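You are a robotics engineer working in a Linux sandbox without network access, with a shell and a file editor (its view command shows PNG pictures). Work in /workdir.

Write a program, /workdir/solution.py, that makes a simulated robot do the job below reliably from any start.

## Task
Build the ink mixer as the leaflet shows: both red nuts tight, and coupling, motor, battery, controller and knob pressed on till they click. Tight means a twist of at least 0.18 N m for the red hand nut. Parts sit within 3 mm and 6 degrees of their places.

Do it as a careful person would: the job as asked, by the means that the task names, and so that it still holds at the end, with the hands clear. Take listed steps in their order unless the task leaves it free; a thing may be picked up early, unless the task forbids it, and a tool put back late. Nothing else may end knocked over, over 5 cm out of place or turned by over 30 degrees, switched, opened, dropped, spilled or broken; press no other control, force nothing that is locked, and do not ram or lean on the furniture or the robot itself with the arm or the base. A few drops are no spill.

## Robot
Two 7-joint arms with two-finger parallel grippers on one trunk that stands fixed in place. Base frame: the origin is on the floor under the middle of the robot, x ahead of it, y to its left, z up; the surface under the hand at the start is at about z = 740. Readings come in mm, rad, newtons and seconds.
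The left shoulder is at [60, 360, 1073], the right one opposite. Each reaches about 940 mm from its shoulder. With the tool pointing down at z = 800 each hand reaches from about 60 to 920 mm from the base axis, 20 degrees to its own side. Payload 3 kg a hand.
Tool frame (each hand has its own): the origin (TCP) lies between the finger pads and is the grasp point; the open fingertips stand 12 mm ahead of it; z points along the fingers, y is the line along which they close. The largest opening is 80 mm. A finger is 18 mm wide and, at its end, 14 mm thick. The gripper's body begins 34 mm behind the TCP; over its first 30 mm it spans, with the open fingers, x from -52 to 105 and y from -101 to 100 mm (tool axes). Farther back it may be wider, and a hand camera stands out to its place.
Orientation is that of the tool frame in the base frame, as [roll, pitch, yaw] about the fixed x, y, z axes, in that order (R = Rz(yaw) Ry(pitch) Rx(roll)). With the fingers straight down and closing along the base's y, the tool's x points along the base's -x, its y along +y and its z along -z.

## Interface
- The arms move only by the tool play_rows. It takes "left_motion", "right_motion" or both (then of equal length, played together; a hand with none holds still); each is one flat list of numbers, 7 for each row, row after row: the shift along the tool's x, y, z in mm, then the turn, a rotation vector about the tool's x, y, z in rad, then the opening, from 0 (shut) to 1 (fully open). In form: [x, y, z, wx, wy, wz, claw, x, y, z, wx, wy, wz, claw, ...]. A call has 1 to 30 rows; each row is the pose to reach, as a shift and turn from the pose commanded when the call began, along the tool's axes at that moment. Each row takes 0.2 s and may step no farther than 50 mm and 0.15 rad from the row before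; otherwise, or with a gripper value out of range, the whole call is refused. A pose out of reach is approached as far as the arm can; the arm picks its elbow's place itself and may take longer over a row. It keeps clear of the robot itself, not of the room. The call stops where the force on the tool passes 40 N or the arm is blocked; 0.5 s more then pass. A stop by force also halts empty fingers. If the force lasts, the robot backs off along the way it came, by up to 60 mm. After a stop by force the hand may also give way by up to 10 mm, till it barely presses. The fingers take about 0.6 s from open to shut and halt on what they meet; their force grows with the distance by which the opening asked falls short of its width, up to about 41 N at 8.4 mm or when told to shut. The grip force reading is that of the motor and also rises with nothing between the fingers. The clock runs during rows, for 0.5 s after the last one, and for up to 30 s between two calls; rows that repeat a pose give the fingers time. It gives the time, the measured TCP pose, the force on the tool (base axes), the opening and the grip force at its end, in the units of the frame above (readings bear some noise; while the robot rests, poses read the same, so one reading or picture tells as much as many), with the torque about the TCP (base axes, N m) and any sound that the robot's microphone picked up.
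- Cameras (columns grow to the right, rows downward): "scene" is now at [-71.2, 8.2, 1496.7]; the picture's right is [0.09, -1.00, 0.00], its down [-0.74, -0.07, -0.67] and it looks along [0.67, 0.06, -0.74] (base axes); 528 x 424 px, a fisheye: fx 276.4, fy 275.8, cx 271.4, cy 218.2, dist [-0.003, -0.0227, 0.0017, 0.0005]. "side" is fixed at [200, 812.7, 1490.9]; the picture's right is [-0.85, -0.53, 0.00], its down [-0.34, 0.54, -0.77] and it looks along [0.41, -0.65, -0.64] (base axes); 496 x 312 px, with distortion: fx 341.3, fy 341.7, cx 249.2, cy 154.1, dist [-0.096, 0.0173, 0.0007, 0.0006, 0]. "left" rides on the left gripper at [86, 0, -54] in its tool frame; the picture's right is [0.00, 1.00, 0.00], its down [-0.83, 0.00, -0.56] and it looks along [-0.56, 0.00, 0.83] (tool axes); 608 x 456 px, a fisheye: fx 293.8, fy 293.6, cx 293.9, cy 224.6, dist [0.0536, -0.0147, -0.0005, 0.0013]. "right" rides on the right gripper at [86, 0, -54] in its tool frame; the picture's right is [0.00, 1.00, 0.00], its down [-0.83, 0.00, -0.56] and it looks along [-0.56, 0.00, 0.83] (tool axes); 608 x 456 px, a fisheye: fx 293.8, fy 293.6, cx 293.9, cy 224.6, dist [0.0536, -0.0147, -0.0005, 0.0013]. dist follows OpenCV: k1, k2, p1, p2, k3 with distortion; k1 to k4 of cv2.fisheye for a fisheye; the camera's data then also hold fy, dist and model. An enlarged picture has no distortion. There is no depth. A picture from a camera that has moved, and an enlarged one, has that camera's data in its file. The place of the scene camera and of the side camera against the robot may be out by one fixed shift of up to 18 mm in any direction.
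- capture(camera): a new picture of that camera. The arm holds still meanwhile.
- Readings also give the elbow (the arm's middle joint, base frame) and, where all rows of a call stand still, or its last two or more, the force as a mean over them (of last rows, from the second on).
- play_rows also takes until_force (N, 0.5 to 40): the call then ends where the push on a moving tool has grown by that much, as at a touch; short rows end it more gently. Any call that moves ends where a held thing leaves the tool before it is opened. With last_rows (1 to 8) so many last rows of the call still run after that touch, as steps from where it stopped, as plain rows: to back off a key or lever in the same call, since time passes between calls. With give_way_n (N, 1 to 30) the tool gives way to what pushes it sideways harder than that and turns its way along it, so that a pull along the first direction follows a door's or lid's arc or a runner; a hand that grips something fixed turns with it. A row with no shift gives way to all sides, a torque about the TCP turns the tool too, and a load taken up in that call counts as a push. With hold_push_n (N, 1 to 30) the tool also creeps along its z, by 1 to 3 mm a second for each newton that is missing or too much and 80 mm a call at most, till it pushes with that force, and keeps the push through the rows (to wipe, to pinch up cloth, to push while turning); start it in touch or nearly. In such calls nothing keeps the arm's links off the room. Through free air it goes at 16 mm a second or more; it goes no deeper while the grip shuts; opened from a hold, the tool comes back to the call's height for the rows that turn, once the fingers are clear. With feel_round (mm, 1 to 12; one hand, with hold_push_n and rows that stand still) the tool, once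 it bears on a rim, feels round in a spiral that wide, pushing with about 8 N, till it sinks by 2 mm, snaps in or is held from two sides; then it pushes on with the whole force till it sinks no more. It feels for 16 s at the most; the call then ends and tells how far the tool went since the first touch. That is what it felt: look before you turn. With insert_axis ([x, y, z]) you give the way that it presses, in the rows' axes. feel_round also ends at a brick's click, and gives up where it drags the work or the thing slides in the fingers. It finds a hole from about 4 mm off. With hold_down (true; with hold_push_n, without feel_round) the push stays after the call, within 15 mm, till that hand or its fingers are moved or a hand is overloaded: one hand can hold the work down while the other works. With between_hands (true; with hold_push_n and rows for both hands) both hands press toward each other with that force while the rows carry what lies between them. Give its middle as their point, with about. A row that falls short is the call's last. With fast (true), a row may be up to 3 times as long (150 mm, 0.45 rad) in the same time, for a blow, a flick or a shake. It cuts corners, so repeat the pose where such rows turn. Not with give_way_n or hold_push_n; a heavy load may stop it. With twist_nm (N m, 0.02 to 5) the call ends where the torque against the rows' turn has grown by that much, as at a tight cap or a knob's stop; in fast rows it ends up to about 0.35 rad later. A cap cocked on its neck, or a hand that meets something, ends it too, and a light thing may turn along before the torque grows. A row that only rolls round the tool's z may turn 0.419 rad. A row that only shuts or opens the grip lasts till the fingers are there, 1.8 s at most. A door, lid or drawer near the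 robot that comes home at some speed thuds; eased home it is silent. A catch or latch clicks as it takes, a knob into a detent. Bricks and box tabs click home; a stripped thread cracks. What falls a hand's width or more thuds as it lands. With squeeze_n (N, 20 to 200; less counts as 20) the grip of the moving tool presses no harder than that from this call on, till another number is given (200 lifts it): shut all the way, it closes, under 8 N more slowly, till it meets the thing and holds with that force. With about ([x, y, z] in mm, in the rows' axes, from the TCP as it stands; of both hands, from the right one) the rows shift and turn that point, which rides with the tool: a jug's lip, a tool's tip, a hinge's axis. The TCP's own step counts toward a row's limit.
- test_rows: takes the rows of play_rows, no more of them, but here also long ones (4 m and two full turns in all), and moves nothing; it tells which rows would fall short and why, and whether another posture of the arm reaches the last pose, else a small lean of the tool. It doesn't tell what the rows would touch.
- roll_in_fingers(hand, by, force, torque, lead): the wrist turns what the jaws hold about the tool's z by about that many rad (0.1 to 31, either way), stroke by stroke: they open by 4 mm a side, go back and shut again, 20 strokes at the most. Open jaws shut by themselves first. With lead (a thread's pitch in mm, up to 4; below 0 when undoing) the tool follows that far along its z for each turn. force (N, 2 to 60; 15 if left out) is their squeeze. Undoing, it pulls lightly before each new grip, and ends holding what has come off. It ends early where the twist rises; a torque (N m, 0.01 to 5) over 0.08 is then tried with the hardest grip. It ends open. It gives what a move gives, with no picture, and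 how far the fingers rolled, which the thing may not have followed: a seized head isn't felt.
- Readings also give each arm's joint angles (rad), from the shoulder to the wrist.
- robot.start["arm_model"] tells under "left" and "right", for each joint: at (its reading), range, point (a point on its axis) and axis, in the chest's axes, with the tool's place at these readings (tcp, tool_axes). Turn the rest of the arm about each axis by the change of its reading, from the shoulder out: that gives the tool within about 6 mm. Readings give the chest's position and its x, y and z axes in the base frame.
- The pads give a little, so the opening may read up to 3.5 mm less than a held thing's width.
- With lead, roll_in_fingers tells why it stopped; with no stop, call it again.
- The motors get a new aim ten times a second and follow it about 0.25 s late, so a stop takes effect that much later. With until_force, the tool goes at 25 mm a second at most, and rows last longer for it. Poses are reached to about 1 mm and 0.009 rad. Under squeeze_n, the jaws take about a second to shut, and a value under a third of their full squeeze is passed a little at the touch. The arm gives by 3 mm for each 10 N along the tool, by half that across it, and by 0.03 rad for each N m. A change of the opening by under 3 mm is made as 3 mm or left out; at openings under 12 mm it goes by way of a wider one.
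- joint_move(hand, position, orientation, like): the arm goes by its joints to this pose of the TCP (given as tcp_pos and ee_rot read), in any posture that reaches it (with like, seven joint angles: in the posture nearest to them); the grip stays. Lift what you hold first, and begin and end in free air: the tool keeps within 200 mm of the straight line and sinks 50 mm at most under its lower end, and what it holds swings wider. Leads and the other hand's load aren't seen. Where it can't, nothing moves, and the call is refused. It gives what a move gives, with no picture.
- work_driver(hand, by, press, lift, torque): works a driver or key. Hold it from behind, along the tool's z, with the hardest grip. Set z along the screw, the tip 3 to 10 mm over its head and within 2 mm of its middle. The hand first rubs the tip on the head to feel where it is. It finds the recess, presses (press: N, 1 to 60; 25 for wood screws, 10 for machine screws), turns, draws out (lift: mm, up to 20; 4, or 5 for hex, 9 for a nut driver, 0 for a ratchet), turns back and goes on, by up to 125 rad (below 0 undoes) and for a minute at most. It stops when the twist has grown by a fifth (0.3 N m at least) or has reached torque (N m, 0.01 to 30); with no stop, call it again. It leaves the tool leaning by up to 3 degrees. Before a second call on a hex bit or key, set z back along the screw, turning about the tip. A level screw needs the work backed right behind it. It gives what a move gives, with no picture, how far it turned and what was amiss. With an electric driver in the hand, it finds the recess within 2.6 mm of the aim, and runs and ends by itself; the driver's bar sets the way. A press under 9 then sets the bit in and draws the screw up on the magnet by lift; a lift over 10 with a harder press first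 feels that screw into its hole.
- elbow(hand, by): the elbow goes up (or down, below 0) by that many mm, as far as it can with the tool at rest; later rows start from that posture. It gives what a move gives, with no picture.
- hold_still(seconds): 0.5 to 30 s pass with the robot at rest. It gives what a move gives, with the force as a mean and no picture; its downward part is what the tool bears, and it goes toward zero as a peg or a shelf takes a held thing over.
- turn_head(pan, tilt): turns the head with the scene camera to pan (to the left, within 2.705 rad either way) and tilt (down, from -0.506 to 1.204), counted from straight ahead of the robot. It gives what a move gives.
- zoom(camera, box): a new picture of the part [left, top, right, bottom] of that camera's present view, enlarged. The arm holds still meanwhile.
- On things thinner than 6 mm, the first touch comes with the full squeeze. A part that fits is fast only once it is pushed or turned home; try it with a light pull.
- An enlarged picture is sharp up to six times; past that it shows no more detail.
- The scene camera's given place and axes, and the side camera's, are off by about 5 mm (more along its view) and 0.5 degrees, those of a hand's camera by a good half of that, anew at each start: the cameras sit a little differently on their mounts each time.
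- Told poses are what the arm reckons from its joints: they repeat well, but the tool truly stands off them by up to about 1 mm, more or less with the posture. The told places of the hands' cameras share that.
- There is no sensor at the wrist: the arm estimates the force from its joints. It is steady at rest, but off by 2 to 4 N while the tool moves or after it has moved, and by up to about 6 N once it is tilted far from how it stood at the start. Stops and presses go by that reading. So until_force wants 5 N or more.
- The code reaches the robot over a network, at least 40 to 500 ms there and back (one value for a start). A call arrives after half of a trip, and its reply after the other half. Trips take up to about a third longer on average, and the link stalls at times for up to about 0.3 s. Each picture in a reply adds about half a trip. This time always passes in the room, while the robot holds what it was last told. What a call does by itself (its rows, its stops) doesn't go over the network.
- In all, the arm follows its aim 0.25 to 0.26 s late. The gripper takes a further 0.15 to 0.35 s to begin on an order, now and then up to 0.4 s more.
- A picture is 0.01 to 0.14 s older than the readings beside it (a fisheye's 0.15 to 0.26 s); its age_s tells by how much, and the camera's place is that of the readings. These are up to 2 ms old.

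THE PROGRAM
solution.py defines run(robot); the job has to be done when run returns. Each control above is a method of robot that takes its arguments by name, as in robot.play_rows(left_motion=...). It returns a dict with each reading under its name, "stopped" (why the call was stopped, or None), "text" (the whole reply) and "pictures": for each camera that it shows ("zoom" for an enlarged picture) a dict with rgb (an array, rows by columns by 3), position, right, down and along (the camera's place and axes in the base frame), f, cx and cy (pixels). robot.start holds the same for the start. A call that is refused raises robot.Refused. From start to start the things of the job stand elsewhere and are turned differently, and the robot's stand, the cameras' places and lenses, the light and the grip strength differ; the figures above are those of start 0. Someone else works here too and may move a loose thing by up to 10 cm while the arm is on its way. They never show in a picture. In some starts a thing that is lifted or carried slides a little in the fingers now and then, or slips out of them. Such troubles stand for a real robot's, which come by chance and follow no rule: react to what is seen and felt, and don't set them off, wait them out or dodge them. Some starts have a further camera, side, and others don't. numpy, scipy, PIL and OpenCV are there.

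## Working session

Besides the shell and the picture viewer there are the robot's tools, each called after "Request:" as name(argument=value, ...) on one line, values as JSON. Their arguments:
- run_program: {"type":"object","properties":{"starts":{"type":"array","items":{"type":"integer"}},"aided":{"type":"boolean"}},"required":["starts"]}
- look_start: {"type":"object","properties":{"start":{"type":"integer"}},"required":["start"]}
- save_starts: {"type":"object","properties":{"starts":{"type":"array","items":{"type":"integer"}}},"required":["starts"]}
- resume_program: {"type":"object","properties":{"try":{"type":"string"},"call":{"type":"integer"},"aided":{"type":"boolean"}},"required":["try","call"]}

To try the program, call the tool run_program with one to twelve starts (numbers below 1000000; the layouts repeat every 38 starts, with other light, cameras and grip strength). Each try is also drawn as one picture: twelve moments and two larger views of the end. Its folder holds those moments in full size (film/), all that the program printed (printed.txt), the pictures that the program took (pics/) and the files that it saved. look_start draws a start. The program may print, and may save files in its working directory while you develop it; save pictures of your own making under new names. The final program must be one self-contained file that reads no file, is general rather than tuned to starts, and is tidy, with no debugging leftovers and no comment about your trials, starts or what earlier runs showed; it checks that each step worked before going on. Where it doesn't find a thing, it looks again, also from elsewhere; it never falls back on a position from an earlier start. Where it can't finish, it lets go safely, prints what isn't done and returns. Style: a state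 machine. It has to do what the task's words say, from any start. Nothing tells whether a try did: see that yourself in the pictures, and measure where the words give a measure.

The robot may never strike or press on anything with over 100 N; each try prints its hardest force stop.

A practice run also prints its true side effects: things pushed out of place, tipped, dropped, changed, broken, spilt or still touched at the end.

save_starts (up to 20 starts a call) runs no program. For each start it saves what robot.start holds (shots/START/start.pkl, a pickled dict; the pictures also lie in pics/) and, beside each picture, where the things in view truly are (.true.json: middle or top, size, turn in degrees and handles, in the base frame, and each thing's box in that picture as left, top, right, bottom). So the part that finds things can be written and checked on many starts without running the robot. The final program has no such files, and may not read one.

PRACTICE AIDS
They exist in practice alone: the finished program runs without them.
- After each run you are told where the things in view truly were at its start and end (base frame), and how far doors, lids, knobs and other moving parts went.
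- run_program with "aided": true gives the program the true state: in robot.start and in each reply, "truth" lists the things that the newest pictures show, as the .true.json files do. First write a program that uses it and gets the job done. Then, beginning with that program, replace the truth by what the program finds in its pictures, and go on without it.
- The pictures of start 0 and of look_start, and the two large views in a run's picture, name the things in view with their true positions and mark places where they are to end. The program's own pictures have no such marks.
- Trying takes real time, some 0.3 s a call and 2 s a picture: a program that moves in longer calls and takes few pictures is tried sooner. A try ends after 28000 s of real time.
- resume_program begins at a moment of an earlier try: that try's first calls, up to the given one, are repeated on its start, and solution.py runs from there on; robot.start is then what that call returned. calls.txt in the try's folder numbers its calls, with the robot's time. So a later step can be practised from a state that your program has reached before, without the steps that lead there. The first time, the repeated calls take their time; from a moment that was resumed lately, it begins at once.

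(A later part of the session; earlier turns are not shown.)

```bash
cd /workdir && ls -la && wc -l src/* dev/*
```

```text
total 136
drwxr-xr-x  9 agent agent  4096 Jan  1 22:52 .
drwxr-xr-x 22 root  root   4096 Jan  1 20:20 ..
drwxr-xr-x 11 agent agent  4096 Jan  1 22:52 bak
drwxr-xr-x  2 agent agent  4096 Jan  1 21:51 dev
drwxr-xr-x  2 agent agent  4096 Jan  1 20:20 pics
drwxr-xr-x 30 agent agent  4096 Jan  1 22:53 runs
drwxr-xr-x 40 agent agent  4096 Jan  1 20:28 shots
-rw-r--r--  1 agent agent 95048 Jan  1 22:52 solution.py
drwxr-xr-x  2 agent agent  4096 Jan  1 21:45 src
drwxr-xr-x  3 agent agent  4096 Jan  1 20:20 start0
    98 src/00_head.py
   210 src/10_shapes.py
   149 src/15_parts.py
   348 src/20_vision.py
   240 src/25_bench.py
   218 src/30_arm.py
   217 src/40_plan.py
    73 src/45_scout.py
   226 src/50_job.py
     3 dev/bk.sh
    59 dev/dims.py
    62 dev/e1.py
    31 dev/e2.py
    15 dev/e3.py
    91 dev/hook.py
    10 dev/m1.py
    14 dev/m10.py
    37 dev/m11.py
    16 dev/m12.py
    11 dev/m2.py
    11 dev/m3.py
     4 dev/m4.py
    28 dev/m5.py
    27 dev/m6.py
    15 dev/m7.py
    17 dev/m8.py
    10 dev/m9.py
     7 dev/mk.sh
    13 dev/tools.py
     7 dev/truth.py
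    36 dev/viz.py
    15 dev/x1.py
    22 dev/x2.py
    29 dev/xlib.py
  2369 total
```

```bash
cd /workdir && cat src/00_head.py src/10_shapes.py src/15_parts.py
```

```text
"""Builds the ink mixer as its leaflet shows.

Every part is found by fitting its edges to pictures of the hand cameras. A part that lies
tipped or out of reach is first stood on a free spot of the table. It is then carried over its
place, measured in the fingers, set in by feel and checked in a new picture.
Lengths are in mm, angles in rad and poses 4 x 4 matrices in the base frame.
"""
from collections import Counter
from functools import cached_property

import cv2
import numpy as np
from scipy.ndimage import grey_dilation
from scipy.spatial.transform import Rotation

TABLE = 740.0
BOARD = 748.0
UP = np.array([0.0, 0.0, 1.0])


# ------------------------------------------------------------------ poses

def pose(position=(0, 0, 0), rotation=None):
    result = np.eye(4)
    result[:3, 3] = position
    if rotation is not None:
        result[:3, :3] = rotation
    return result


def turn(axis, angle):
    return pose(rotation=Rotation.from_euler(axis, angle).as_matrix())


def shift(x=0.0, y=0.0, z=0.0):
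    return pose((x, y, z))


def rotation_of(vector):
    return cv2.Rodrigues(np.asarray(vector, float))[0]


def vector_of(rotation):
    return Rotation.from_matrix(rotation[..., :3, :3]).as_rotvec()


def inverse(frame):
    return np.linalg.inv(frame)


def place(frame, points):
    """Points given in a frame, as seen from outside it."""
    return points @ frame[:3, :3].T + frame[:3, 3]


def local(frame, points):
    """Points as seen from a frame."""
    return (points - frame[:3, 3]) @ frame[:3, :3]


def length(vectors):
    return np.sqrt((np.asarray(vectors) ** 2).sum(-1))


def unit(vectors):
    return vectors / (length(vectors)[..., None] + 1e-12)


def dot(a, b):
    return (a * b).sum(-1)


def wrap(angle, period=2 * np.pi):
    return (angle + period / 2) % period - period / 2


def heading(vector):
    return np.arctan2(vector[..., 1], vector[..., 0])


def lean(frame):
    """The angle between a frame's z axis and the vertical."""
    return np.arccos(np.clip(frame[..., 2, 2], -1, 1))


def swing(a, b):
    """The smallest rotation that takes direction a to direction b."""
    axis = np.cross(a, b)
    if length(axis) < 1e-9:
        axis = np.cross(a, (1.0, 0.0, 0.0) if abs(a[0]) < 0.9 else (0.0, 1.0, 0.0))
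    return rotation_of(unit(axis) * np.arccos(np.clip(dot(a, b), -1, 1)))


def nudged(frame, step, pivot):
    """A frame shifted by step[:3] and turned by step[3:] about a pivot."""
    rotation = rotation_of(step[3:])
    return pose(pivot + step[:3] - rotation @ pivot, rotation) @ frame


# ------------------------------------------------------------------ shapes

def spiral(count):
    """Directions spread evenly over the sphere."""
    z, angle = (np.arange(count) + 0.5) * 2 / count - 1, np.arange(count) * 2.39996
    return np.c_[np.sqrt(1 - z * z) * np.cos(angle), np.sqrt(1 - z * z) * np.sin(angle), z]


SIGHTS = spiral(300)


class Solid:
    """An upright prism: round for one size, square-cornered for two, with a like hole.

    lobes is (count, depth) for a wavy outline. Edges are rounded by bevel.
    """

    def __init__(self, size, z, hole=None, at=(0, 0), bevel=0.5, lobes=None, seen=True):
        self.round = np.isscalar(size)
        self.half = np.array(size, float) / 2
        self.hole = None if hole is None else np.array(hole, float) / 2
        self.low, self.high = z
        self.at = np.array(at, float)
        self.bevel, self.lobes, self.seen = bevel, lobes, seen

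    def outline(self, half, lobes, spacing):
        """Points round a cross-section, with their outward normals."""
        if self.round:
            count, depth = lobes or (0, 0)
            steps = max(16, int(2 * np.pi * half / spacing))
            angle = (np.arange(steps) + 0.5) * 2 * np.pi / steps
            radius = half - depth * (1 - np.cos(count * angle)) / 2
            normal = angle + np.arctan(depth * count * np.sin(count * angle) / 2 / radius)
            return (radius[:, None] * np.c_[np.cos(angle), np.sin(angle)],
                    np.c_[np.cos(normal), np.sin(normal)])
        points, normals = [], []
        for axis in (0, 1):
            steps = max(2, int(2 * half[1 - axis] / spacing))
            along = (np.arange(steps) + 0.5) * 2 / steps - 1
            for side in (-1, 1):
                normal = side * np.eye(2)[axis]
                points.append((normal + np.outer(along, np.eye(2)[1 - axis])) * half)
                normals.append(np.tile(normal, (steps, 1)))
        return np.vstack(points), np.vstack(normals)

    def creases(self, spacing):
        """Rows of a point on an edge, the normals of its two faces and its rounding."""
        rows = []
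        for half, lobes, out in ((self.half, self.lobes, 1), (self.hole, None, -1)):
            if half is None:
                continue
            points, normals = self.outline(half, lobes, spacing)
            for z, face in ((self.low, -1), (self.high, 1)):
                rows += [(*(p + self.at), z, *(out * n), 0, 0, 0, face, self.bevel)
                         for p, n in zip(points, normals)]
        if not self.round:
            rows += [(*(self.at + self.half * (x, y)), z, x, 0, 0, 0, y, 0, self.bevel)
                     for z in self.heights(spacing) for x in (-1, 1) for y in (-1, 1)]
        return rows

    def flanks(self, spacing):
        """Rows of a point on the axis and a signed radius: a round wall's two contours."""
        if not self.round or self.lobes:
            return []
        return [(*self.at, z, side * self.half) for z in self.heights(spacing) for side in (-1, 1)]

    def heights(self, spacing):
        steps = max(1, int((self.high - self.low) / spacing))
        return self.low + (np.arange(steps) + 0.5) * (self.high - self.low) / steps

    def sideways(self, flat, half):
        if self.round:
            return np.hypot(flat[..., 0], flat[..., 1]) - half
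        x, y = np.abs(flat[..., 0]) - half[0], np.abs(flat[..., 1]) - half[1]
        return np.where((x > 0) & (y > 0), np.hypot(x, y), np.maximum(x, y))

    def distance(self, points):
        """How far points are outside the solid; negative inside."""
        flat = points[..., :2] - self.at
        side = self.sideways(flat, self.half)
        if self.hole is not None:
            side = np.maximum(side, -self.sideways(flat, self.hole))
        end = np.maximum(self.low - points[..., 2], points[..., 2] - self.high)
        return np.where((side > 0) & (end > 0), np.hypot(side, end), np.maximum(side, end))

    def skin(self, spacing):
        """Points all over the solid's surface."""
        half = self.half * np.ones(2)
        spans = [(-half[0], half[0]), (-half[1], half[1]), (self.low, self.high)]
        grid = np.meshgrid(*[np.linspace(a, b, 2 + int((b - a) / spacing)) for a, b in spans])
        points = np.stack(grid, -1).reshape(-1, 3) + (*self.at, 0)
        return points[np.abs(self.distance(points) + 0.3 * spacing * self.round) <= 0.5 * spacing]

    def hides(self, points, eye, grow):
        """Whether the solid, grown by some mm, stands between each point and the eye."""
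        start = points - (*self.at, 0)
        ray = eye - points + 1e-9
        first, last = np.zeros(len(points)), np.ones(len(points))
        slabs = [(2, self.low - grow, self.high + grow)]
        if self.round:
            radius = self.half + grow - (self.lobes[1] if self.lobes else 0)
            square = dot(ray[:, :2], ray[:, :2])
            middle = -dot(start[:, :2], ray[:, :2]) / square
            span = middle ** 2 - (dot(start[:, :2], start[:, :2]) - radius ** 2) / square
            span = np.sign(span) * np.sqrt(np.abs(span))
            first, last = np.maximum(first, middle - span), np.minimum(last, middle + span)
        else:
            slabs += [(axis, -self.half[axis] - grow, self.half[axis] + grow) for axis in (0, 1)]
        for axis, low, high in slabs:
            a, b = (low - start[:, axis]) / ray[:, axis], (high - start[:, axis]) / ray[:, axis]
            first, last = np.maximum(first, np.minimum(a, b)), np.minimum(last, np.maximum(a, b))
        hidden = first < last
        if self.hole is not None:
            walls = [self.sideways(start + ray * t[:, None], self.hole - grow) for t in (first, last)]
            hidden &= np.maximum(*walls) > 0
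        return hidden


class Shape:
    """A rigid thing made of solids, with sample points along its edges.

    mouths are the rims of drilled holes, as (x, y, z, diameter).
    """

    def __init__(self, *solids, mouths=(), spacing=1.5):
        self.solids, self.spacing = solids, spacing
        seen = [solid for solid in solids if solid.seen]
        creases = []
        for solid in seen:
            rows = np.array(solid.creases(spacing))
            point, a, b = rows[:, :3], 0.1 * rows[:, 3:6], 0.1 * rows[:, 6:9]
            beside_a, beside_b, across = (
                sum((other.distance(point + step) < 0 for other in solids if other is not solid), np.zeros(len(rows))) > 0
                for step in (a - b, b - a, a + b))
            creases.append(rows[np.where(across, ~(beside_a & beside_b), ~(beside_a | beside_b))])
        for x, y, z, diameter in mouths:
            points, normals = Solid(diameter, (0, z)).outline(diameter / 2, None, spacing)
            creases.append([(*(p + (x, y)), z, *-n, 0, 0, 0, 1, 0.5) for p, n in zip(points, normals)])
        self.creases = np.vstack(creases)
        self.flanks = np.array([row for solid in seen for row in solid.flanks(spacing)]).reshape(-1, 4)
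        self.points = np.array([(*(p + solid.at), z) for solid in solids
                                for p in solid.outline(solid.half, None, 5.0)[0]
                                for z in np.linspace(solid.low, solid.high, 2 + int((solid.high - solid.low) / 9))])
        self.centre = (self.points.min(0) + self.points.max(0)) / 2
        self.radius = length(self.points - self.centre).max()
        random = np.random.default_rng(0).uniform(self.points.min(0), self.points.max(0), (4000, 3))
        self.inside = random[np.argsort(self.distance(random).clip(-2), kind="stable")[:12]]

    @cached_property
    def skin(self):
        return np.vstack([solid.skin(1.4) for solid in self.solids])

    @cached_property
    def sketches(self):
        """For each of the SIGHTS, a few edge points with their directions."""
        sketches = []
        for sight in SIGHTS:
            points, along, contour = self.edges(self.centre + (250 + self.radius) * sight)
            total = np.cumsum(length(np.cross(along, sight)) * np.where(contour, 1, 0.5))
            sketches.append(np.c_[points, along][np.searchsorted(total, (np.arange(48) + 0.5) / 48 * total[-1])])
        return np.array(sketches, np.float32)

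    def distance(self, points):
        return np.min([solid.distance(points) for solid in self.solids], axis=0)

    def hides(self, points, eye, grow):
        return np.any([solid.hides(points, eye, grow) for solid in self.solids], axis=0)

    def edges(self, eye):
        """The edges seen from an eye: points, directions and whether each bounds a surface."""
        corner, a, b, bevel = np.split(self.creases, (3, 6, 9), axis=1)
        sight = unit(eye - corner)
        faces_a, faces_b = dot(a, sight) > 0, dot(b, sight) > 0
        along, contour = np.cross(a, b), faces_a != faces_b
        out = unit(np.cross(along, sight))
        out = np.where(contour[:, None], out * np.sign(dot(out, a + b))[:, None], (a + b) * np.sqrt(0.5))
        front = faces_a | faces_b
        axis, radius = self.flanks[:, :3], self.flanks[:, 3:]
        away = length((eye - axis)[:, :2])[:, None] + 1e-9
        toward = (eye - axis) * (1, 1, 0) / away
        near = np.minimum(np.abs(radius) / away, 1)
        flank = axis + np.abs(radius) * near * toward + radius * np.sqrt(1 - near ** 2) * np.cross(UP, toward)
        points = np.vstack([(corner + bevel * (out - a - b))[front], flank])
        along = np.vstack([along[front], np.tile(UP, (len(flank), 1))])
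        contour = np.r_[contour[front], np.ones(len(flank), bool)]
        free = ~self.hides(points + 0.3 * unit(eye - points), eye, -0.55)
        return points[free], along[free], contour[free]



class Group:
    """Several (shape, frame) that move as one, as a shape in the first one's frame."""

    spacing = 2.5

    def __init__(self, members):
        self.members = [(shape, inverse(members[0][1]) @ frame) for shape, frame in members]
        self.centre, self.radius = members[0][0].centre, members[0][0].radius

    def edges(self, eye):
        edges = []
        for shape, frame in self.members:
            points, along, contour = shape.edges(local(frame, eye))
            points, free = place(frame, points), np.ones(len(points), bool)
            for other, there in self.members:
                if there is not frame:
                    free &= ~other.hides(local(there, points + 0.5 * unit(eye - points)), local(there, eye), -0.55)
            edges.append((points[free], along[free] @ frame[:3, :3].T, contour[free]))
        return [np.concatenate(column) for column in zip(*edges)]


# ------------------------------------------------------------------ the parts

class Kind:
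    """A kind of part.

    tint is its colour against grey as log(r / g), log(g / b); None for a mirror.
    period is the turn about its axis that leaves it the same (0: any turn).
    rests are the ways in which it can lie, as (tilt, turn about its axis) in degrees.
    """

    def __init__(self, shape, tint, period=0, rests=((0, 0), (90, 0), (180, 0))):
        self.shape, self.period, self.rests = shape, np.radians(period), rests
        self.reversible = (180, 0) not in rests and (90, 0) in rests
        self.tint = None if tint is None else np.array(tint, np.float32)

    @cached_property
    def righting(self):
        """The lean from which it surely falls back on its foot."""
        foot = self.shape.points[self.shape.points[:, 2] < 0.1, :2]
        return min(0.62 * np.arctan2(np.abs(foot).max(0).min(), self.shape.centre[2]), 0.5)

    def spun(self, axis, angle):
        """A turn about its middle."""
        return shift(*self.shape.centre) @ turn(axis, angle) @ shift(*-self.shape.centre)

    def angle(self, frames, other):
        """By how much poses are turned against another one, symmetry apart."""
        along = frames[..., :3, 2] @ other[:3, 2]
        tilt = np.arccos(np.clip(np.abs(along) if self.reversible else along, -1, 1))
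        spin = wrap(heading(frames[..., :3, 0] @ other[:3, :3]), self.period) if self.period > 1.1 else 0
        return np.hypot(tilt, spin)

    def stances(self, rests, step):
        """Poses on the level z = 0 round the origin, whose points lie about a step apart."""
        shape, stances = self.shape, []
        for tilt, spin in rests:
            frame = turn("x", np.radians(tilt)) @ turn("z", np.radians(spin)) @ shift(*-shape.centre)
            points = place(frame, shape.points)
            period = 2 * np.pi if tilt % 180 else self.period
            count = max(1, int(np.ceil(period * 0.8 * length(points[:, :2]).max() / step)))
            stances += [shift(z=-points[:, 2].min()) @ turn("z", period * k / count) @ frame for k in range(count)]
        return np.array(stances)


POST, HUB = 75.0, -10.0
GREY = (0.0, 0.0)
LEVEL = ((0, 0),)
BOX = ((0, 0), (90, 0), (90, 90), (180, 0))
KINDS = dict(
    board=Kind(Shape(Solid((340, 300), (0, 8)), spacing=8), (0.12, 0.24), 180, LEVEL),
    pegs=Kind(Shape(Solid(8, (8, 24), at=(-5.5, 25)), Solid(8, (8, 24), at=(-5.5, 100))), None),
    stand=Kind(Shape(Solid((210, 150), (0, 12.5), bevel=1), Solid(67.6, (12.5, 20.5), hole=57.8, at=(HUB, 0)),
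                     *[Solid(size, z, at=(x, 0), bevel=bevel) for x in (-POST, POST)
                       for size, z, bevel in ((9.8, (12.5, 108.5), 1), (8, (108.5, 122.3), 2))], spacing=3),
               (0.66, 0.51), 360, LEVEL),
    beaker=Kind(Shape(Solid(56, (0, 70), hole=50), Solid(50, (0, 3), seen=False), spacing=2.5), (0.02, 0.04)),
    paddle=Kind(Shape(Solid((46, 3), (0, 25)), Solid((3, 46), (0, 25)), Solid(12, (20, 114.7), bevel=0.3),
                      mouths=((0, 0, 116, 9),), spacing=2), None, 90, ((0, 0), (97, 45), (101, 0))),
    lid=Kind(Shape(Solid(58, (6, 16), hole=15.2), Solid(48, (0, 6), hole=15.2), spacing=2), (-1.08, 0.0)),
    spacer=Kind(Shape(Solid(24, (0, 88), hole=11), spacing=2), (0.03, 0.0), 0, ((0, 0), (90, 0))),
    bridge=Kind(Shape(Solid((186, 32), (0, 10)), Solid((62, 152), (0, 10), at=(HUB, 0)),
                      Solid(55.2, (10, 15.5), hole=49.2, at=(HUB, 0)),
                      Solid((57, 37), (10, 17), hole=(51.2, 31.2), at=(HUB, 56)),
                      Solid((47, 37), (10, 17), hole=(41.2, 31.2), at=(HUB, -56)),
                      mouths=((-POST, 0, 10, 10.4), (POST, 0, 10, 10.4), (HUB, 0, 10, 18.4)), spacing=3),
                (-0.01, -0.07), 360, LEVEL),
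    bush=Kind(Shape(Solid(28, (8, 17), hole=13), Solid(17.6, (0, 8), hole=13)), (0.3, 0.9), 0, ((0, 0), (60, 0), (180, 0))),
    nut=Kind(Shape(Solid(28, (6, 18), hole=8, lobes=(6, 2.5)), Solid(17, (0, 6), hole=8)), (1.08, 0.02), 60),
    coupling=Kind(Shape(Solid(24, (0, 12), hole=12.5), Solid(23.8, (12, 19), lobes=(6, 1.8))), (0.14, 1.17), 60),
    motor=Kind(Shape(Solid(48, (0, 32), hole=32.4, bevel=1), Solid(46, (32, 79), seen=False), Solid(38, (79, 84)),
                     *[Solid(48, z) for z in ((32, 50.1), (50.3, 55.4), (55.6, 60.7), (60.9, 66), (66.2, 79))], spacing=2.5),
               (-0.05, -0.1)),
    battery=Kind(Shape(Solid((50, 30), (0, 36), bevel=1), Solid((46, 26), (36, 40), bevel=1), spacing=2), (-0.78, 0.53), 180, BOX),
    controller=Kind(Shape(Solid((40, 30), (0, 22), bevel=1), Solid(6, (22, 31), bevel=1.5)), (-0.43, -0.61), 180, BOX),
    knob=Kind(Shape(Solid(24, (0, 11.2), hole=6.4), Solid(23.5, (11.2, 18))), GREY),
)


class Grip:
    """An upright line in a part, from z[0] to z[1], on both sides of which the pads may press.

    turns are the closing directions in degrees from the part's y axis.
    """

    def __init__(self, width, z, turns=range(0, 360, 15), at=(0, 0)):
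        self.width, self.z, self.turns, self.at = width, z, np.radians(turns), at


ALONG_X, ALONG_Y = (90, 270), (0, 180)
GRIPS = dict(
    beaker=[Grip(56, (0, 70))],
    paddle=[Grip(12, (32, 114))],
    lid=[Grip(58, (6, 16))],
    spacer=[Grip(24, (0, 88))],
    bridge=[Grip(62, (0, 10), ALONG_X, (HUB, y)) for y in (-30, 30)] + [Grip(32, (0, 10), ALONG_Y, (36, 0))],
    bush=[Grip(28, (8, 17))],
    nut=[Grip(26, (6, 18), range(0, 360, 60))],
    coupling=[Grip(24, (0, 19))],
    motor=[Grip(48, (0, 79))],
    battery=[Grip(50, (0, 36), ALONG_X), Grip(30, (0, 36), ALONG_Y)],
    controller=[Grip(40, (0, 22), ALONG_X), Grip(30, (0, 22), ALONG_Y)],
    knob=[Grip(24, (0, 18))],
)


class Step:
    """A step of the leaflet: a part and its seat in the stand's frame.

    The part first meets its guide and ends in its socket. It is then left, screwed or pressed.
    drop is how far above its seat it may be let go.
    """

    def __init__(self, name, seat, guide, socket=None, finish="leave", drop=0.0):
        self.name, self.seat, self.finish, self.drop = name, np.array(seat, float), finish, drop
        self.guide, self.socket = guide, socket or guide
        self.part = None


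def leaflet():
    return [Step("beaker", (HUB, 0, 14), "stand"),
            Step("paddle", (HUB, 0, 18), "beaker"),
            Step("lid", (HUB, 0, 78), "paddle", "beaker"),
            *[Step("spacer", (x, 0, 14), "stand") for x in (-POST, POST)],
            Step("bridge", (0, 0, 102), "stand"),
            Step("bush", (HUB, 0, 104), "paddle", "bridge", drop=5),
            *[Step("nut", (x, 0, 112), "stand", finish="screw") for x in (-POST, POST)],
            Step("coupling", (HUB, 0, 122), "paddle", finish="press"),
            Step("motor", (HUB, 0, 112), "bridge", finish="press"),
            Step("battery", (HUB, 56, 112), "bridge", finish="press"),
            Step("controller", (HUB, -56, 112), "bridge", finish="press"),
            Step("knob", (HUB, -56, 134.5), "controller", finish="press")]


FINGER = Shape(Solid((18, 15), (-7, 12), at=(0, 7.5)), Solid((19, 15), (-15, -5), at=(0, 14.5)),
               Solid((21, 15), (-34, -14), at=(0, 19.5)), spacing=4)
PALM = Shape(Solid((42, 204), (-104, -34)), spacing=8)
FINGER_SKIN = np.vstack([solid.skin(5) for solid in FINGER.solids])
HAND_SKIN = np.vstack([Solid((42, 204), (-50, -34)).skin(7), Solid((42, 204), (-104, -60)).skin(16),
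                       Solid((28, 34), (-100, -43), at=(-41, 0)).skin(8), Solid((48, 36), (-100, -43), at=(84, 0)).skin(8),
                       Solid((40, 34), (-104, -62), at=(40, 0)).skin(12),
                       Solid(104, (-170, -104)).skin(18), Solid(150, (-290, -170)).skin(30)])


def hand_skin(opening):
    """Points on the hand and the wrist, in the tool's frame."""
    finger = FINGER_SKIN + (0, opening / 2, 0)
    return np.vstack([HAND_SKIN, finger, finger * (1, -1, 1)])
```

```bash
cd /workdir && cat src/20_vision.py
```

```text
# ------------------------------------------------------------------ pictures and fitting

class Camera:
    """What is learnt about a camera: its true place against its told one, and how it shows grey."""

    def __init__(self):
        self.mount, self.grey = np.eye(4), np.zeros(2, np.float32)


class Picture:
    """One picture. blinds are the (shape, frame) of the hand's parts in it."""

    PAD = 60

    def __init__(self, data, camera, blinds=()):
        self.rgb = np.asarray(data["rgb"])
        axes = np.column_stack([data["right"], data["down"], data["along"]])
        self.told = pose(data["position"], Rotation.from_matrix(axes).as_matrix())
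        self.camera, self.blinds = camera, list(blinds)
        self.focal = np.array([data["f"], data.get("fy", data["f"])], float)
        self.middle = np.array([data["cx"], data["cy"]], float)
        self.fisheye = np.array(data["dist"][:4], float) if data.get("model") == "fisheye" else None
        self.levels, self.votes = {}, {}

    @property
    def frame(self):
        return self.told @ self.camera.mount

    @property
    def eye(self):
        return self.frame[:3, 3]

    def bend(self, angle):
        if self.fisheye is None:
            return np.tan(np.minimum(angle, 1.5))
        return angle * np.polyval([*self.fisheye[::-1], 1], angle ** 2)

    def pixels(self, points):
        seen = local(self.frame, points)
        off = np.hypot(seen[..., 0], seen[..., 1]) + 1e-9
        return self.middle + self.focal * seen[..., :2] * (self.bend(np.arctan2(off, seen[..., 2])) / off)[..., None]

    def rays(self, pixels):
        flat = (np.asarray(pixels, float) - self.middle) / self.focal
        angles = np.linspace(0, 1.45, 600)
        angle = np.interp(length(flat), self.bend(angles), angles)[..., None]
        return np.concatenate([unit(flat) * np.sin(angle), np.cos(angle)], -1) @ self.frame[:3, :3].T

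    def on_level(self, pixels, z):
        rays = self.rays(pixels)
        return self.eye + rays * (z - self.eye[2]) / np.minimum(rays[..., 2:], -1e-3)

    def scale(self, point):
        """Pixels for each mm at a point."""
        return self.focal[0] / length(point - self.eye)

    def frames(self, pixels, margin=4):
        inside = ((pixels > margin) & (pixels < np.array(self.rgb.shape[1::-1]) - 1 - margin)).all(-1)
        return inside if self.fisheye is None else inside & (length(pixels - self.middle) < 1.08 * self.focal[0])

    def shows(self, points, others=()):
        """Which points lie in the picture and behind neither a hand nor one of the others."""
        shown = self.frames(self.pixels(points))
        middle, eye = points.mean(0), self.eye
        spread = length(points - middle).max()
        for (shape, frame), grow in [(b, 1.5) for b in self.blinds] + [(o, -0.3) for o in others]:
            centre = place(frame, shape.centre)
            nearest = eye + (middle - eye) * np.clip(dot(centre - eye, middle - eye) / dot(middle - eye, middle - eye), 0, 1)
            if length(centre - nearest) < shape.radius + spread:
                shown &= ~shape.hides(local(frame, points), local(frame, eye), grow)
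        return shown

    def slopes(self, blur):
        """The colour gradients along columns and rows, scaled to the height of a step."""
        blur = 2 ** (round(2 * np.log2(max(blur, 1))) / 2)
        if blur not in self.levels:
            image = np.log(cv2.GaussianBlur(self.rgb.astype(np.float32), (0, 0), blur) + 40) * (0.5 + blur)
            self.levels[blur] = [cv2.Sobel(image, cv2.CV_32F, x, 1 - x, scale=0.125) for x in (1, 0)]
        return self.levels[blur]

    def strength(self, pixels, across, blur):
        """How strong an edge runs through each pixel, square to the direction across."""
        where = pixels.astype(np.float32)
        x, y = (cv2.remap(s, where, None, cv2.INTER_LINEAR, borderMode=cv2.BORDER_REPLICATE) for s in self.slopes(blur))
        c, s = across[..., :1].astype(np.float32), across[..., 1:].astype(np.float32)
        return np.maximum(length(c * x + s * y) - length(c * y - s * x), 0)

    @cached_property
    def clear(self):
        """A mask of the pixels that show the room."""
        rows, columns = self.rgb.shape[:2]
        pixels = np.mgrid[2:columns:4, 2:rows:4].T
        points = self.eye + 200 * self.rays(pixels.reshape(-1, 2))
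        return cv2.resize(self.shows(points).reshape(pixels.shape[:2]).astype(np.uint8), (columns, rows)) > 0

    @cached_property
    def ratios(self):
        logs = np.log(cv2.GaussianBlur(self.rgb.astype(np.float32), (0, 0), 1.0) + 5)
        return logs[..., :2] - logs[..., 1:]

    def likeness(self, tint, pixels=None):
        """How well pixels bear a tint, paled by glare or not, from 0 to 1."""
        tints = (self.ratios if pixels is None else sample(self.ratios, pixels)) - self.camera.grey
        depth = np.clip(dot(tints, tint) / (tint @ tint + 1e-9), 0.6, 1.5)
        return np.exp(-0.5 * (length(tints - depth[..., None] * tint) / (0.08 + 0.1 * length(tint) * depth)) ** 2)

    def say(self, points):
        """How much the picture counts at some points, by their nearness."""
        return np.clip((self.scale(points) - 0.45) / 0.4, 0, 1)

    def ballot(self, image):
        """Values from 0 to 1 as votes for or against, with a blank margin and none where the room is hidden."""
        return np.pad(((image - 0.4) * 100).astype(np.int8) * self.clear, self.PAD)

    def edge_votes(self, spread):
        """For eight directions, whether an edge runs that way within some pixels of each pixel."""
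        if spread not in self.votes:
            x, y = self.slopes(spread / 2.5)
            xx, xy, yy = dot(x, x), dot(x, y), dot(y, y)
            disc = cv2.getStructuringElement(cv2.MORPH_ELLIPSE, (2 * int(spread * 0.6) + 1,) * 2)
            layers = []
            for angle in np.arange(8) * np.pi / 8:
                along = np.float32(np.cos(2 * angle)) * (xx - yy) / 2 + np.float32(np.sin(2 * angle)) * xy
                step = np.maximum(np.sqrt(np.abs((xx + yy) / 2 - along)) - 1.5 * np.sqrt(np.abs((xx + yy) / 2 + along)), 0) ** 2
                layers.append(self.ballot(cv2.GaussianBlur(cv2.dilate(step / (step + 0.05 ** 2), disc), (0, 0), spread / 2.5)))
            self.votes[spread] = np.array(layers)
        return self.votes[spread]


def sample(image, pixels):
    return cv2.remap(image, pixels.reshape(1, -1, 2).astype(np.float32), None, cv2.INTER_LINEAR)[0]


class Trace:
    """A shape's edge points in one picture, and the picture's edges within reach of each."""

    FAINT = 0.022

    def __init__(self, picture, shape, frame, reach, others):
        points, along, contour = shape.edges(local(frame, picture.eye))
        points, along = place(frame, points), along @ frame[:3, :3].T
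        across = np.cross(along, unit(points - picture.eye))
        keep = picture.shows(points, others) & (length(across) > 0.25)
        self.picture, self.points, self.across = picture, points[keep], unit(across[keep])
        self.extent = length(across[keep]) * shape.spacing
        self.contour = contour[keep]
        if len(self.points):
            self.search(along[keep], reach)

    def search(self, along, reach):
        picture = self.picture
        pixels = picture.pixels(self.points)
        normal = unit((picture.pixels(self.points + along) - pixels)[:, ::-1] * (1, -1))
        scale = dot(picture.pixels(self.points + self.across) - pixels, normal)
        normal, scale = normal * np.sign(scale)[:, None], np.abs(scale)
        self.grain = 1 / np.median(scale)
        span = max(reach / self.grain, 3)
        blur = max(1.0, span / 14)
        offsets = np.linspace(-span, span, 2 * int(span / (0.7 * blur)) + 3)
        line = pixels[:, None] + normal[:, None] * offsets[:, None]
        profile = picture.strength(line, normal[:, None], blur)
        before, here, after = profile[:, :-2], profile[:, 1:-1], profile[:, 2:]
        peak = (here > before) & (here >= after)
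        exact = 0.5 * (after - before) / np.maximum(2 * here - before - after, 1e-9)
        self.offsets = (offsets[1:-1] + np.where(peak, exact, 0) * (offsets[1] - offsets[0])) / scale[:, None]
        self.heights = np.where(peak, here ** 2 / (here ** 2 + self.FAINT ** 2), 0) * (0.5 + 0.5 * here / (here.max(1, keepdims=True) + 1e-9))

    def match(self, moved, width):
        """Where the edges pull points that have moved across by some mm, and how surely."""
        width = max(width, 0.8 * self.grain)
        pull = self.heights * np.exp(-0.5 * ((self.offsets - moved[:, None]) / width) ** 2)
        return dot(pull, self.offsets) / (pull.sum(1) + 1e-9), pull.max(1)


class Fit:
    """A pose, the share of its edges that the pictures bear out, and the evidence in mm of edge."""

    def __init__(self, frame, share=0.0, evidence=-np.inf, extent=0.0):
        self.frame, self.share, self.evidence, self.extent = frame, share, evidence, extent
        self.colour, self.views = 0.6, 0.0

    @property
    def score(self):
        return self.share * (0.6 + 0.4 * self.colour) * self.views / (self.views + 0.6)


FREE = (30, 30, 30, 0.6, 0.6, 0.6)
FLAT = (30, 30, 4, 0.002, 0.002, 0.6)
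ON_TABLE = (30, 30, 0.3, 0.001, 0.001, 0.6)


def fit(shape, frame, pictures, reaches=(4, 1.5, 0.8), freedom=FREE, others=(), axes=np.eye(3)):
    """Moves a shape till its edges lie on those of the pictures.

    reaches are the search widths of the rounds; freedom is how far the pose may be off,
    along and about the axes.
    """
    stiffness = np.kron(np.eye(2), axes) / np.array(freedom, float) ** 2 @ np.kron(np.eye(2), axes.T)
    gone = np.zeros(6)
    for reach in reaches:
        traces = [t for t in (Trace(p, shape, frame, reach, others) for p in pictures) if len(t.points)]
        if not traces:
            return Fit(frame)
        pivot = place(frame, shape.centre)
        levers = [np.c_[t.across, np.cross(t.points - pivot, t.across)] for t in traces]
        damping = np.diag(np.r_[np.ones(3) * 0.05, np.ones(3) * shape.radius ** 2] / reach ** 2)
        step = np.zeros(6)
        for width in reach * np.array([0.6, 0.5, 0.4, 0.3, 0.25, 0.2, 0.2]):
            system, pull = stiffness + damping, damping @ step - stiffness @ gone
            for trace, lever in zip(traces, levers):
                aim, sure = trace.match(lever @ step, width)
                weight = 0.2 * sure * trace.extent * np.where(trace.contour, 1, 0.4) / max(width, trace.grain) ** 2
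                system, pull = system + (lever.T * weight) @ lever, pull + lever.T @ (weight * aim)
            step = np.linalg.solve(system, pull)
        frame, gone = nudged(frame, step, pivot), gone + step
    sure = np.concatenate([t.match(lever @ step, 0.4)[1] for t, lever in zip(traces, levers)])
    extent = np.concatenate([t.extent * np.where(t.contour, 1, 0.5) for t in traces])
    return Fit(frame, dot(sure, extent) / extent.sum(), dot(sure - 0.4, extent), extent.sum())


def calibrate(things, pictures, reaches=(6, 3, 1.5, 0.8)):
    """Fits the cameras' mounts together with the poses of (shape, frame, freedom) things."""
    cameras = list(dict.fromkeys(p.camera for p in pictures))
    frames = [frame for _, frame, _ in things]
    stiffness = np.diag(1 / np.concatenate([t[2] for t in things] + [(3, 3, 3, 0.006, 0.006, 0.006)] * len(cameras)) ** 2)
    gone = np.zeros(len(stiffness))
    for reach in reaches:
        traces, levers = [], []
        pivots = [place(frame, thing[0].centre) for thing, frame in zip(things, frames)]
        for index, (shape, _, _) in enumerate(things):
            others = [(t[0], f) for k, (t, f) in enumerate(zip(things, frames)) if k != index]
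            for picture in pictures:
                trace = Trace(picture, shape, frames[index], reach, others)
                if len(trace.points):
                    lever = np.zeros((len(trace.points), len(gone) // 6, 6))
                    lever[:, index] = np.c_[trace.across, np.cross(trace.points - pivots[index], trace.across)]
                    across = trace.across @ picture.frame[:3, :3]
                    slot = len(things) + cameras.index(picture.camera)
                    lever[:, slot] = -np.c_[across, np.cross(local(picture.frame, trace.points), across)]
                    traces.append(trace)
                    levers.append(lever.reshape(len(lever), -1))
        step = np.zeros(len(gone))
        for width in reach * np.array([0.6, 0.5, 0.4, 0.3, 0.25, 0.2, 0.2]):
            system, pull = stiffness, -stiffness @ gone
            for trace, lever in zip(traces, levers):
                aim, sure = trace.match(lever @ step, width)
                weight = 0.03 * sure * trace.extent * np.where(trace.contour, 1, 0.4) / max(width, trace.grain) ** 2
                system, pull = system + (lever.T * weight) @ lever, pull + lever.T @ (weight * aim)
            step = np.linalg.solve(system, pull)
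        gone, steps = gone + step, step.reshape(-1, 6)
        frames = [nudged(*each) for each in zip(frames, steps, pivots)]
        for camera, change in zip(cameras, steps[len(things):]):
            camera.mount = camera.mount @ pose(change[:3], rotation_of(change[3:]))
    return frames


def poll(kind, frames, offsets, picture, spread):
    """The picture's votes for each pose at each offset, and how many of the pose's points have a say."""
    shape, pad = kind.shape, picture.PAD
    votes, voters = np.zeros((len(frames), len(offsets)), np.float32), np.zeros(len(frames), np.float32)
    centres = frames[:, :3, :3] @ shape.centre + frames[:, :3, 3]
    middles, weights = picture.pixels(centres), picture.say(centres)
    chosen = np.flatnonzero(picture.frames(middles, -0.5 * shape.radius) & (weights > 0))
    if not len(chosen):
        return votes, voters
    layers = picture.edge_votes(int(np.clip(2 ** round(np.log2(spread * np.median(picture.scale(centres[chosen])))), 2, 16)))
    if kind.tint is not None:
        layers = np.concatenate([layers, picture.ballot(picture.likeness(kind.tint))[None]])
    rows, columns = layers.shape[1:]
    clear = np.pad(picture.clear, pad)
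    for some in np.array_split(chosen, 1 + len(chosen) * len(offsets) // 20000):
        turned, origins = frames[some, :3, :3].transpose(0, 2, 1), frames[some, None, :3, 3]
        sketch = shape.sketches[((turned @ (picture.eye - centres[some])[..., None])[..., 0] @ SIGHTS.T).argmax(1)]
        points = sketch[..., :3] @ turned + origins
        pixels = picture.pixels(points)
        layer = np.rint(heading(picture.pixels(points + sketch[..., 3:] @ turned) - pixels) * 8 / np.pi).astype(int) % 8
        if kind.tint is not None:
            pixels = np.concatenate([pixels, picture.pixels(shape.inside @ turned + origins)], 1)
            layer = np.c_[layer, np.full((len(some), len(shape.inside)), 8)]
        x, y = np.moveaxis(np.rint(pixels + pad).clip(0, (columns - 1, rows - 1)).astype(int), -1, 0)
        moves = np.rint(picture.pixels(centres[some, None] + offsets) - middles[some, None]).astype(np.int32) @ (1, columns)
        places = ((layer * rows + y) * columns + x).astype(np.int32)[:, :, None] + moves.astype(np.int32)[:, None]
        votes[some] = layers.take(places, mode="clip").sum(1, dtype=np.int16) * weights[some, None] / 100 / x.shape[1]
        voters[some] = clear[y, x].mean(1) * weights[some]
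    return votes, voters


def tinted_spots(kind, spots, pictures):
    """The spots near which most pictures show the kind's tint."""
    votes = np.zeros(len(spots))
    for picture in pictures:
        near = cv2.dilate(cv2.blur(picture.likeness(kind.tint) * picture.clear, (5, 5)), np.ones((41, 41)))
        points = spots + 10 * UP
        votes += (sample(near, picture.pixels(points)) - 0.4) * picture.shows(points) * picture.say(points)
    return spots[votes > 0]


def search(kind, stances, spots, step, pictures):
    """Tries the stances on a grid of 6 x 6 steps round each spot. Gives poses, the likeliest first."""
    frames = np.repeat(stances[None], len(spots), 0)
    frames[..., :3, 3] += spots[:, None]
    frames = frames.reshape(-1, 4, 4)
    offsets = (np.mgrid[:6, :6, :1].reshape(3, -1).T - (2.5, 2.5, 0)) * step
    votes, voters = np.zeros((len(frames), len(offsets)), np.float32), 0.7
    for picture in pictures:
        more = poll(kind, frames, offsets, picture, 0.7 * step)
        votes, voters = votes + more[0], voters + more[1]
    frames[:, :3, 3] += offsets[votes.argmax(1)]
    return frames[np.argsort(-votes.max(1) / voters)]


def middles(kind, frames):
    return frames[..., :3, :3] @ kind.shape.centre + frames[..., :3, 3]


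def places(kind, frames, count, apart):
    """Groups poses round the first few of them that lie some mm apart."""
    groups = []
    while len(frames) and len(groups) < count:
        near = length((middles(kind, frames) - middles(kind, frames[0]))[:, :2]) < apart
        groups.append(frames[near])
        frames = frames[~near]
    return groups


def appraise(kind, frame, pictures, others=(), **options):
    """Fits a pose and scores it by its edges, its colour and how well it is seen."""
    pictures = [p for p in pictures if p.say(middles(kind, frame)) > 0.2]
    result = fit(kind.shape, frame, pictures, others=others, **options)
    if kind.reversible and result.frame[2, 2] < 0:
        result.frame = result.frame @ kind.spun("x", np.pi)
    if result.extent:
        inside = place(result.frame, kind.shape.inside)
        shown = np.array([p.shows(inside, others) * p.say(inside) for p in pictures])
        result.views = shown.mean(1).sum()
        if kind.tint is not None:
            result.colour = (shown * [p.likeness(kind.tint, p.pixels(inside)) for p in pictures]).sum() / (shown.sum() + 1)
    return result


def identify(kind, frames, count, pictures, others=(), **options):
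    """Fits the first few differently turned poses of one place, the best first."""
    fits = []
    while len(frames) and len(fits) < count:
        fits.append(appraise(kind, frames[0], pictures, others, **options))
        frames = frames[kind.angle(frames, frames[0]) > 0.6]
    return sorted(fits, key=lambda each: -each.evidence)
```

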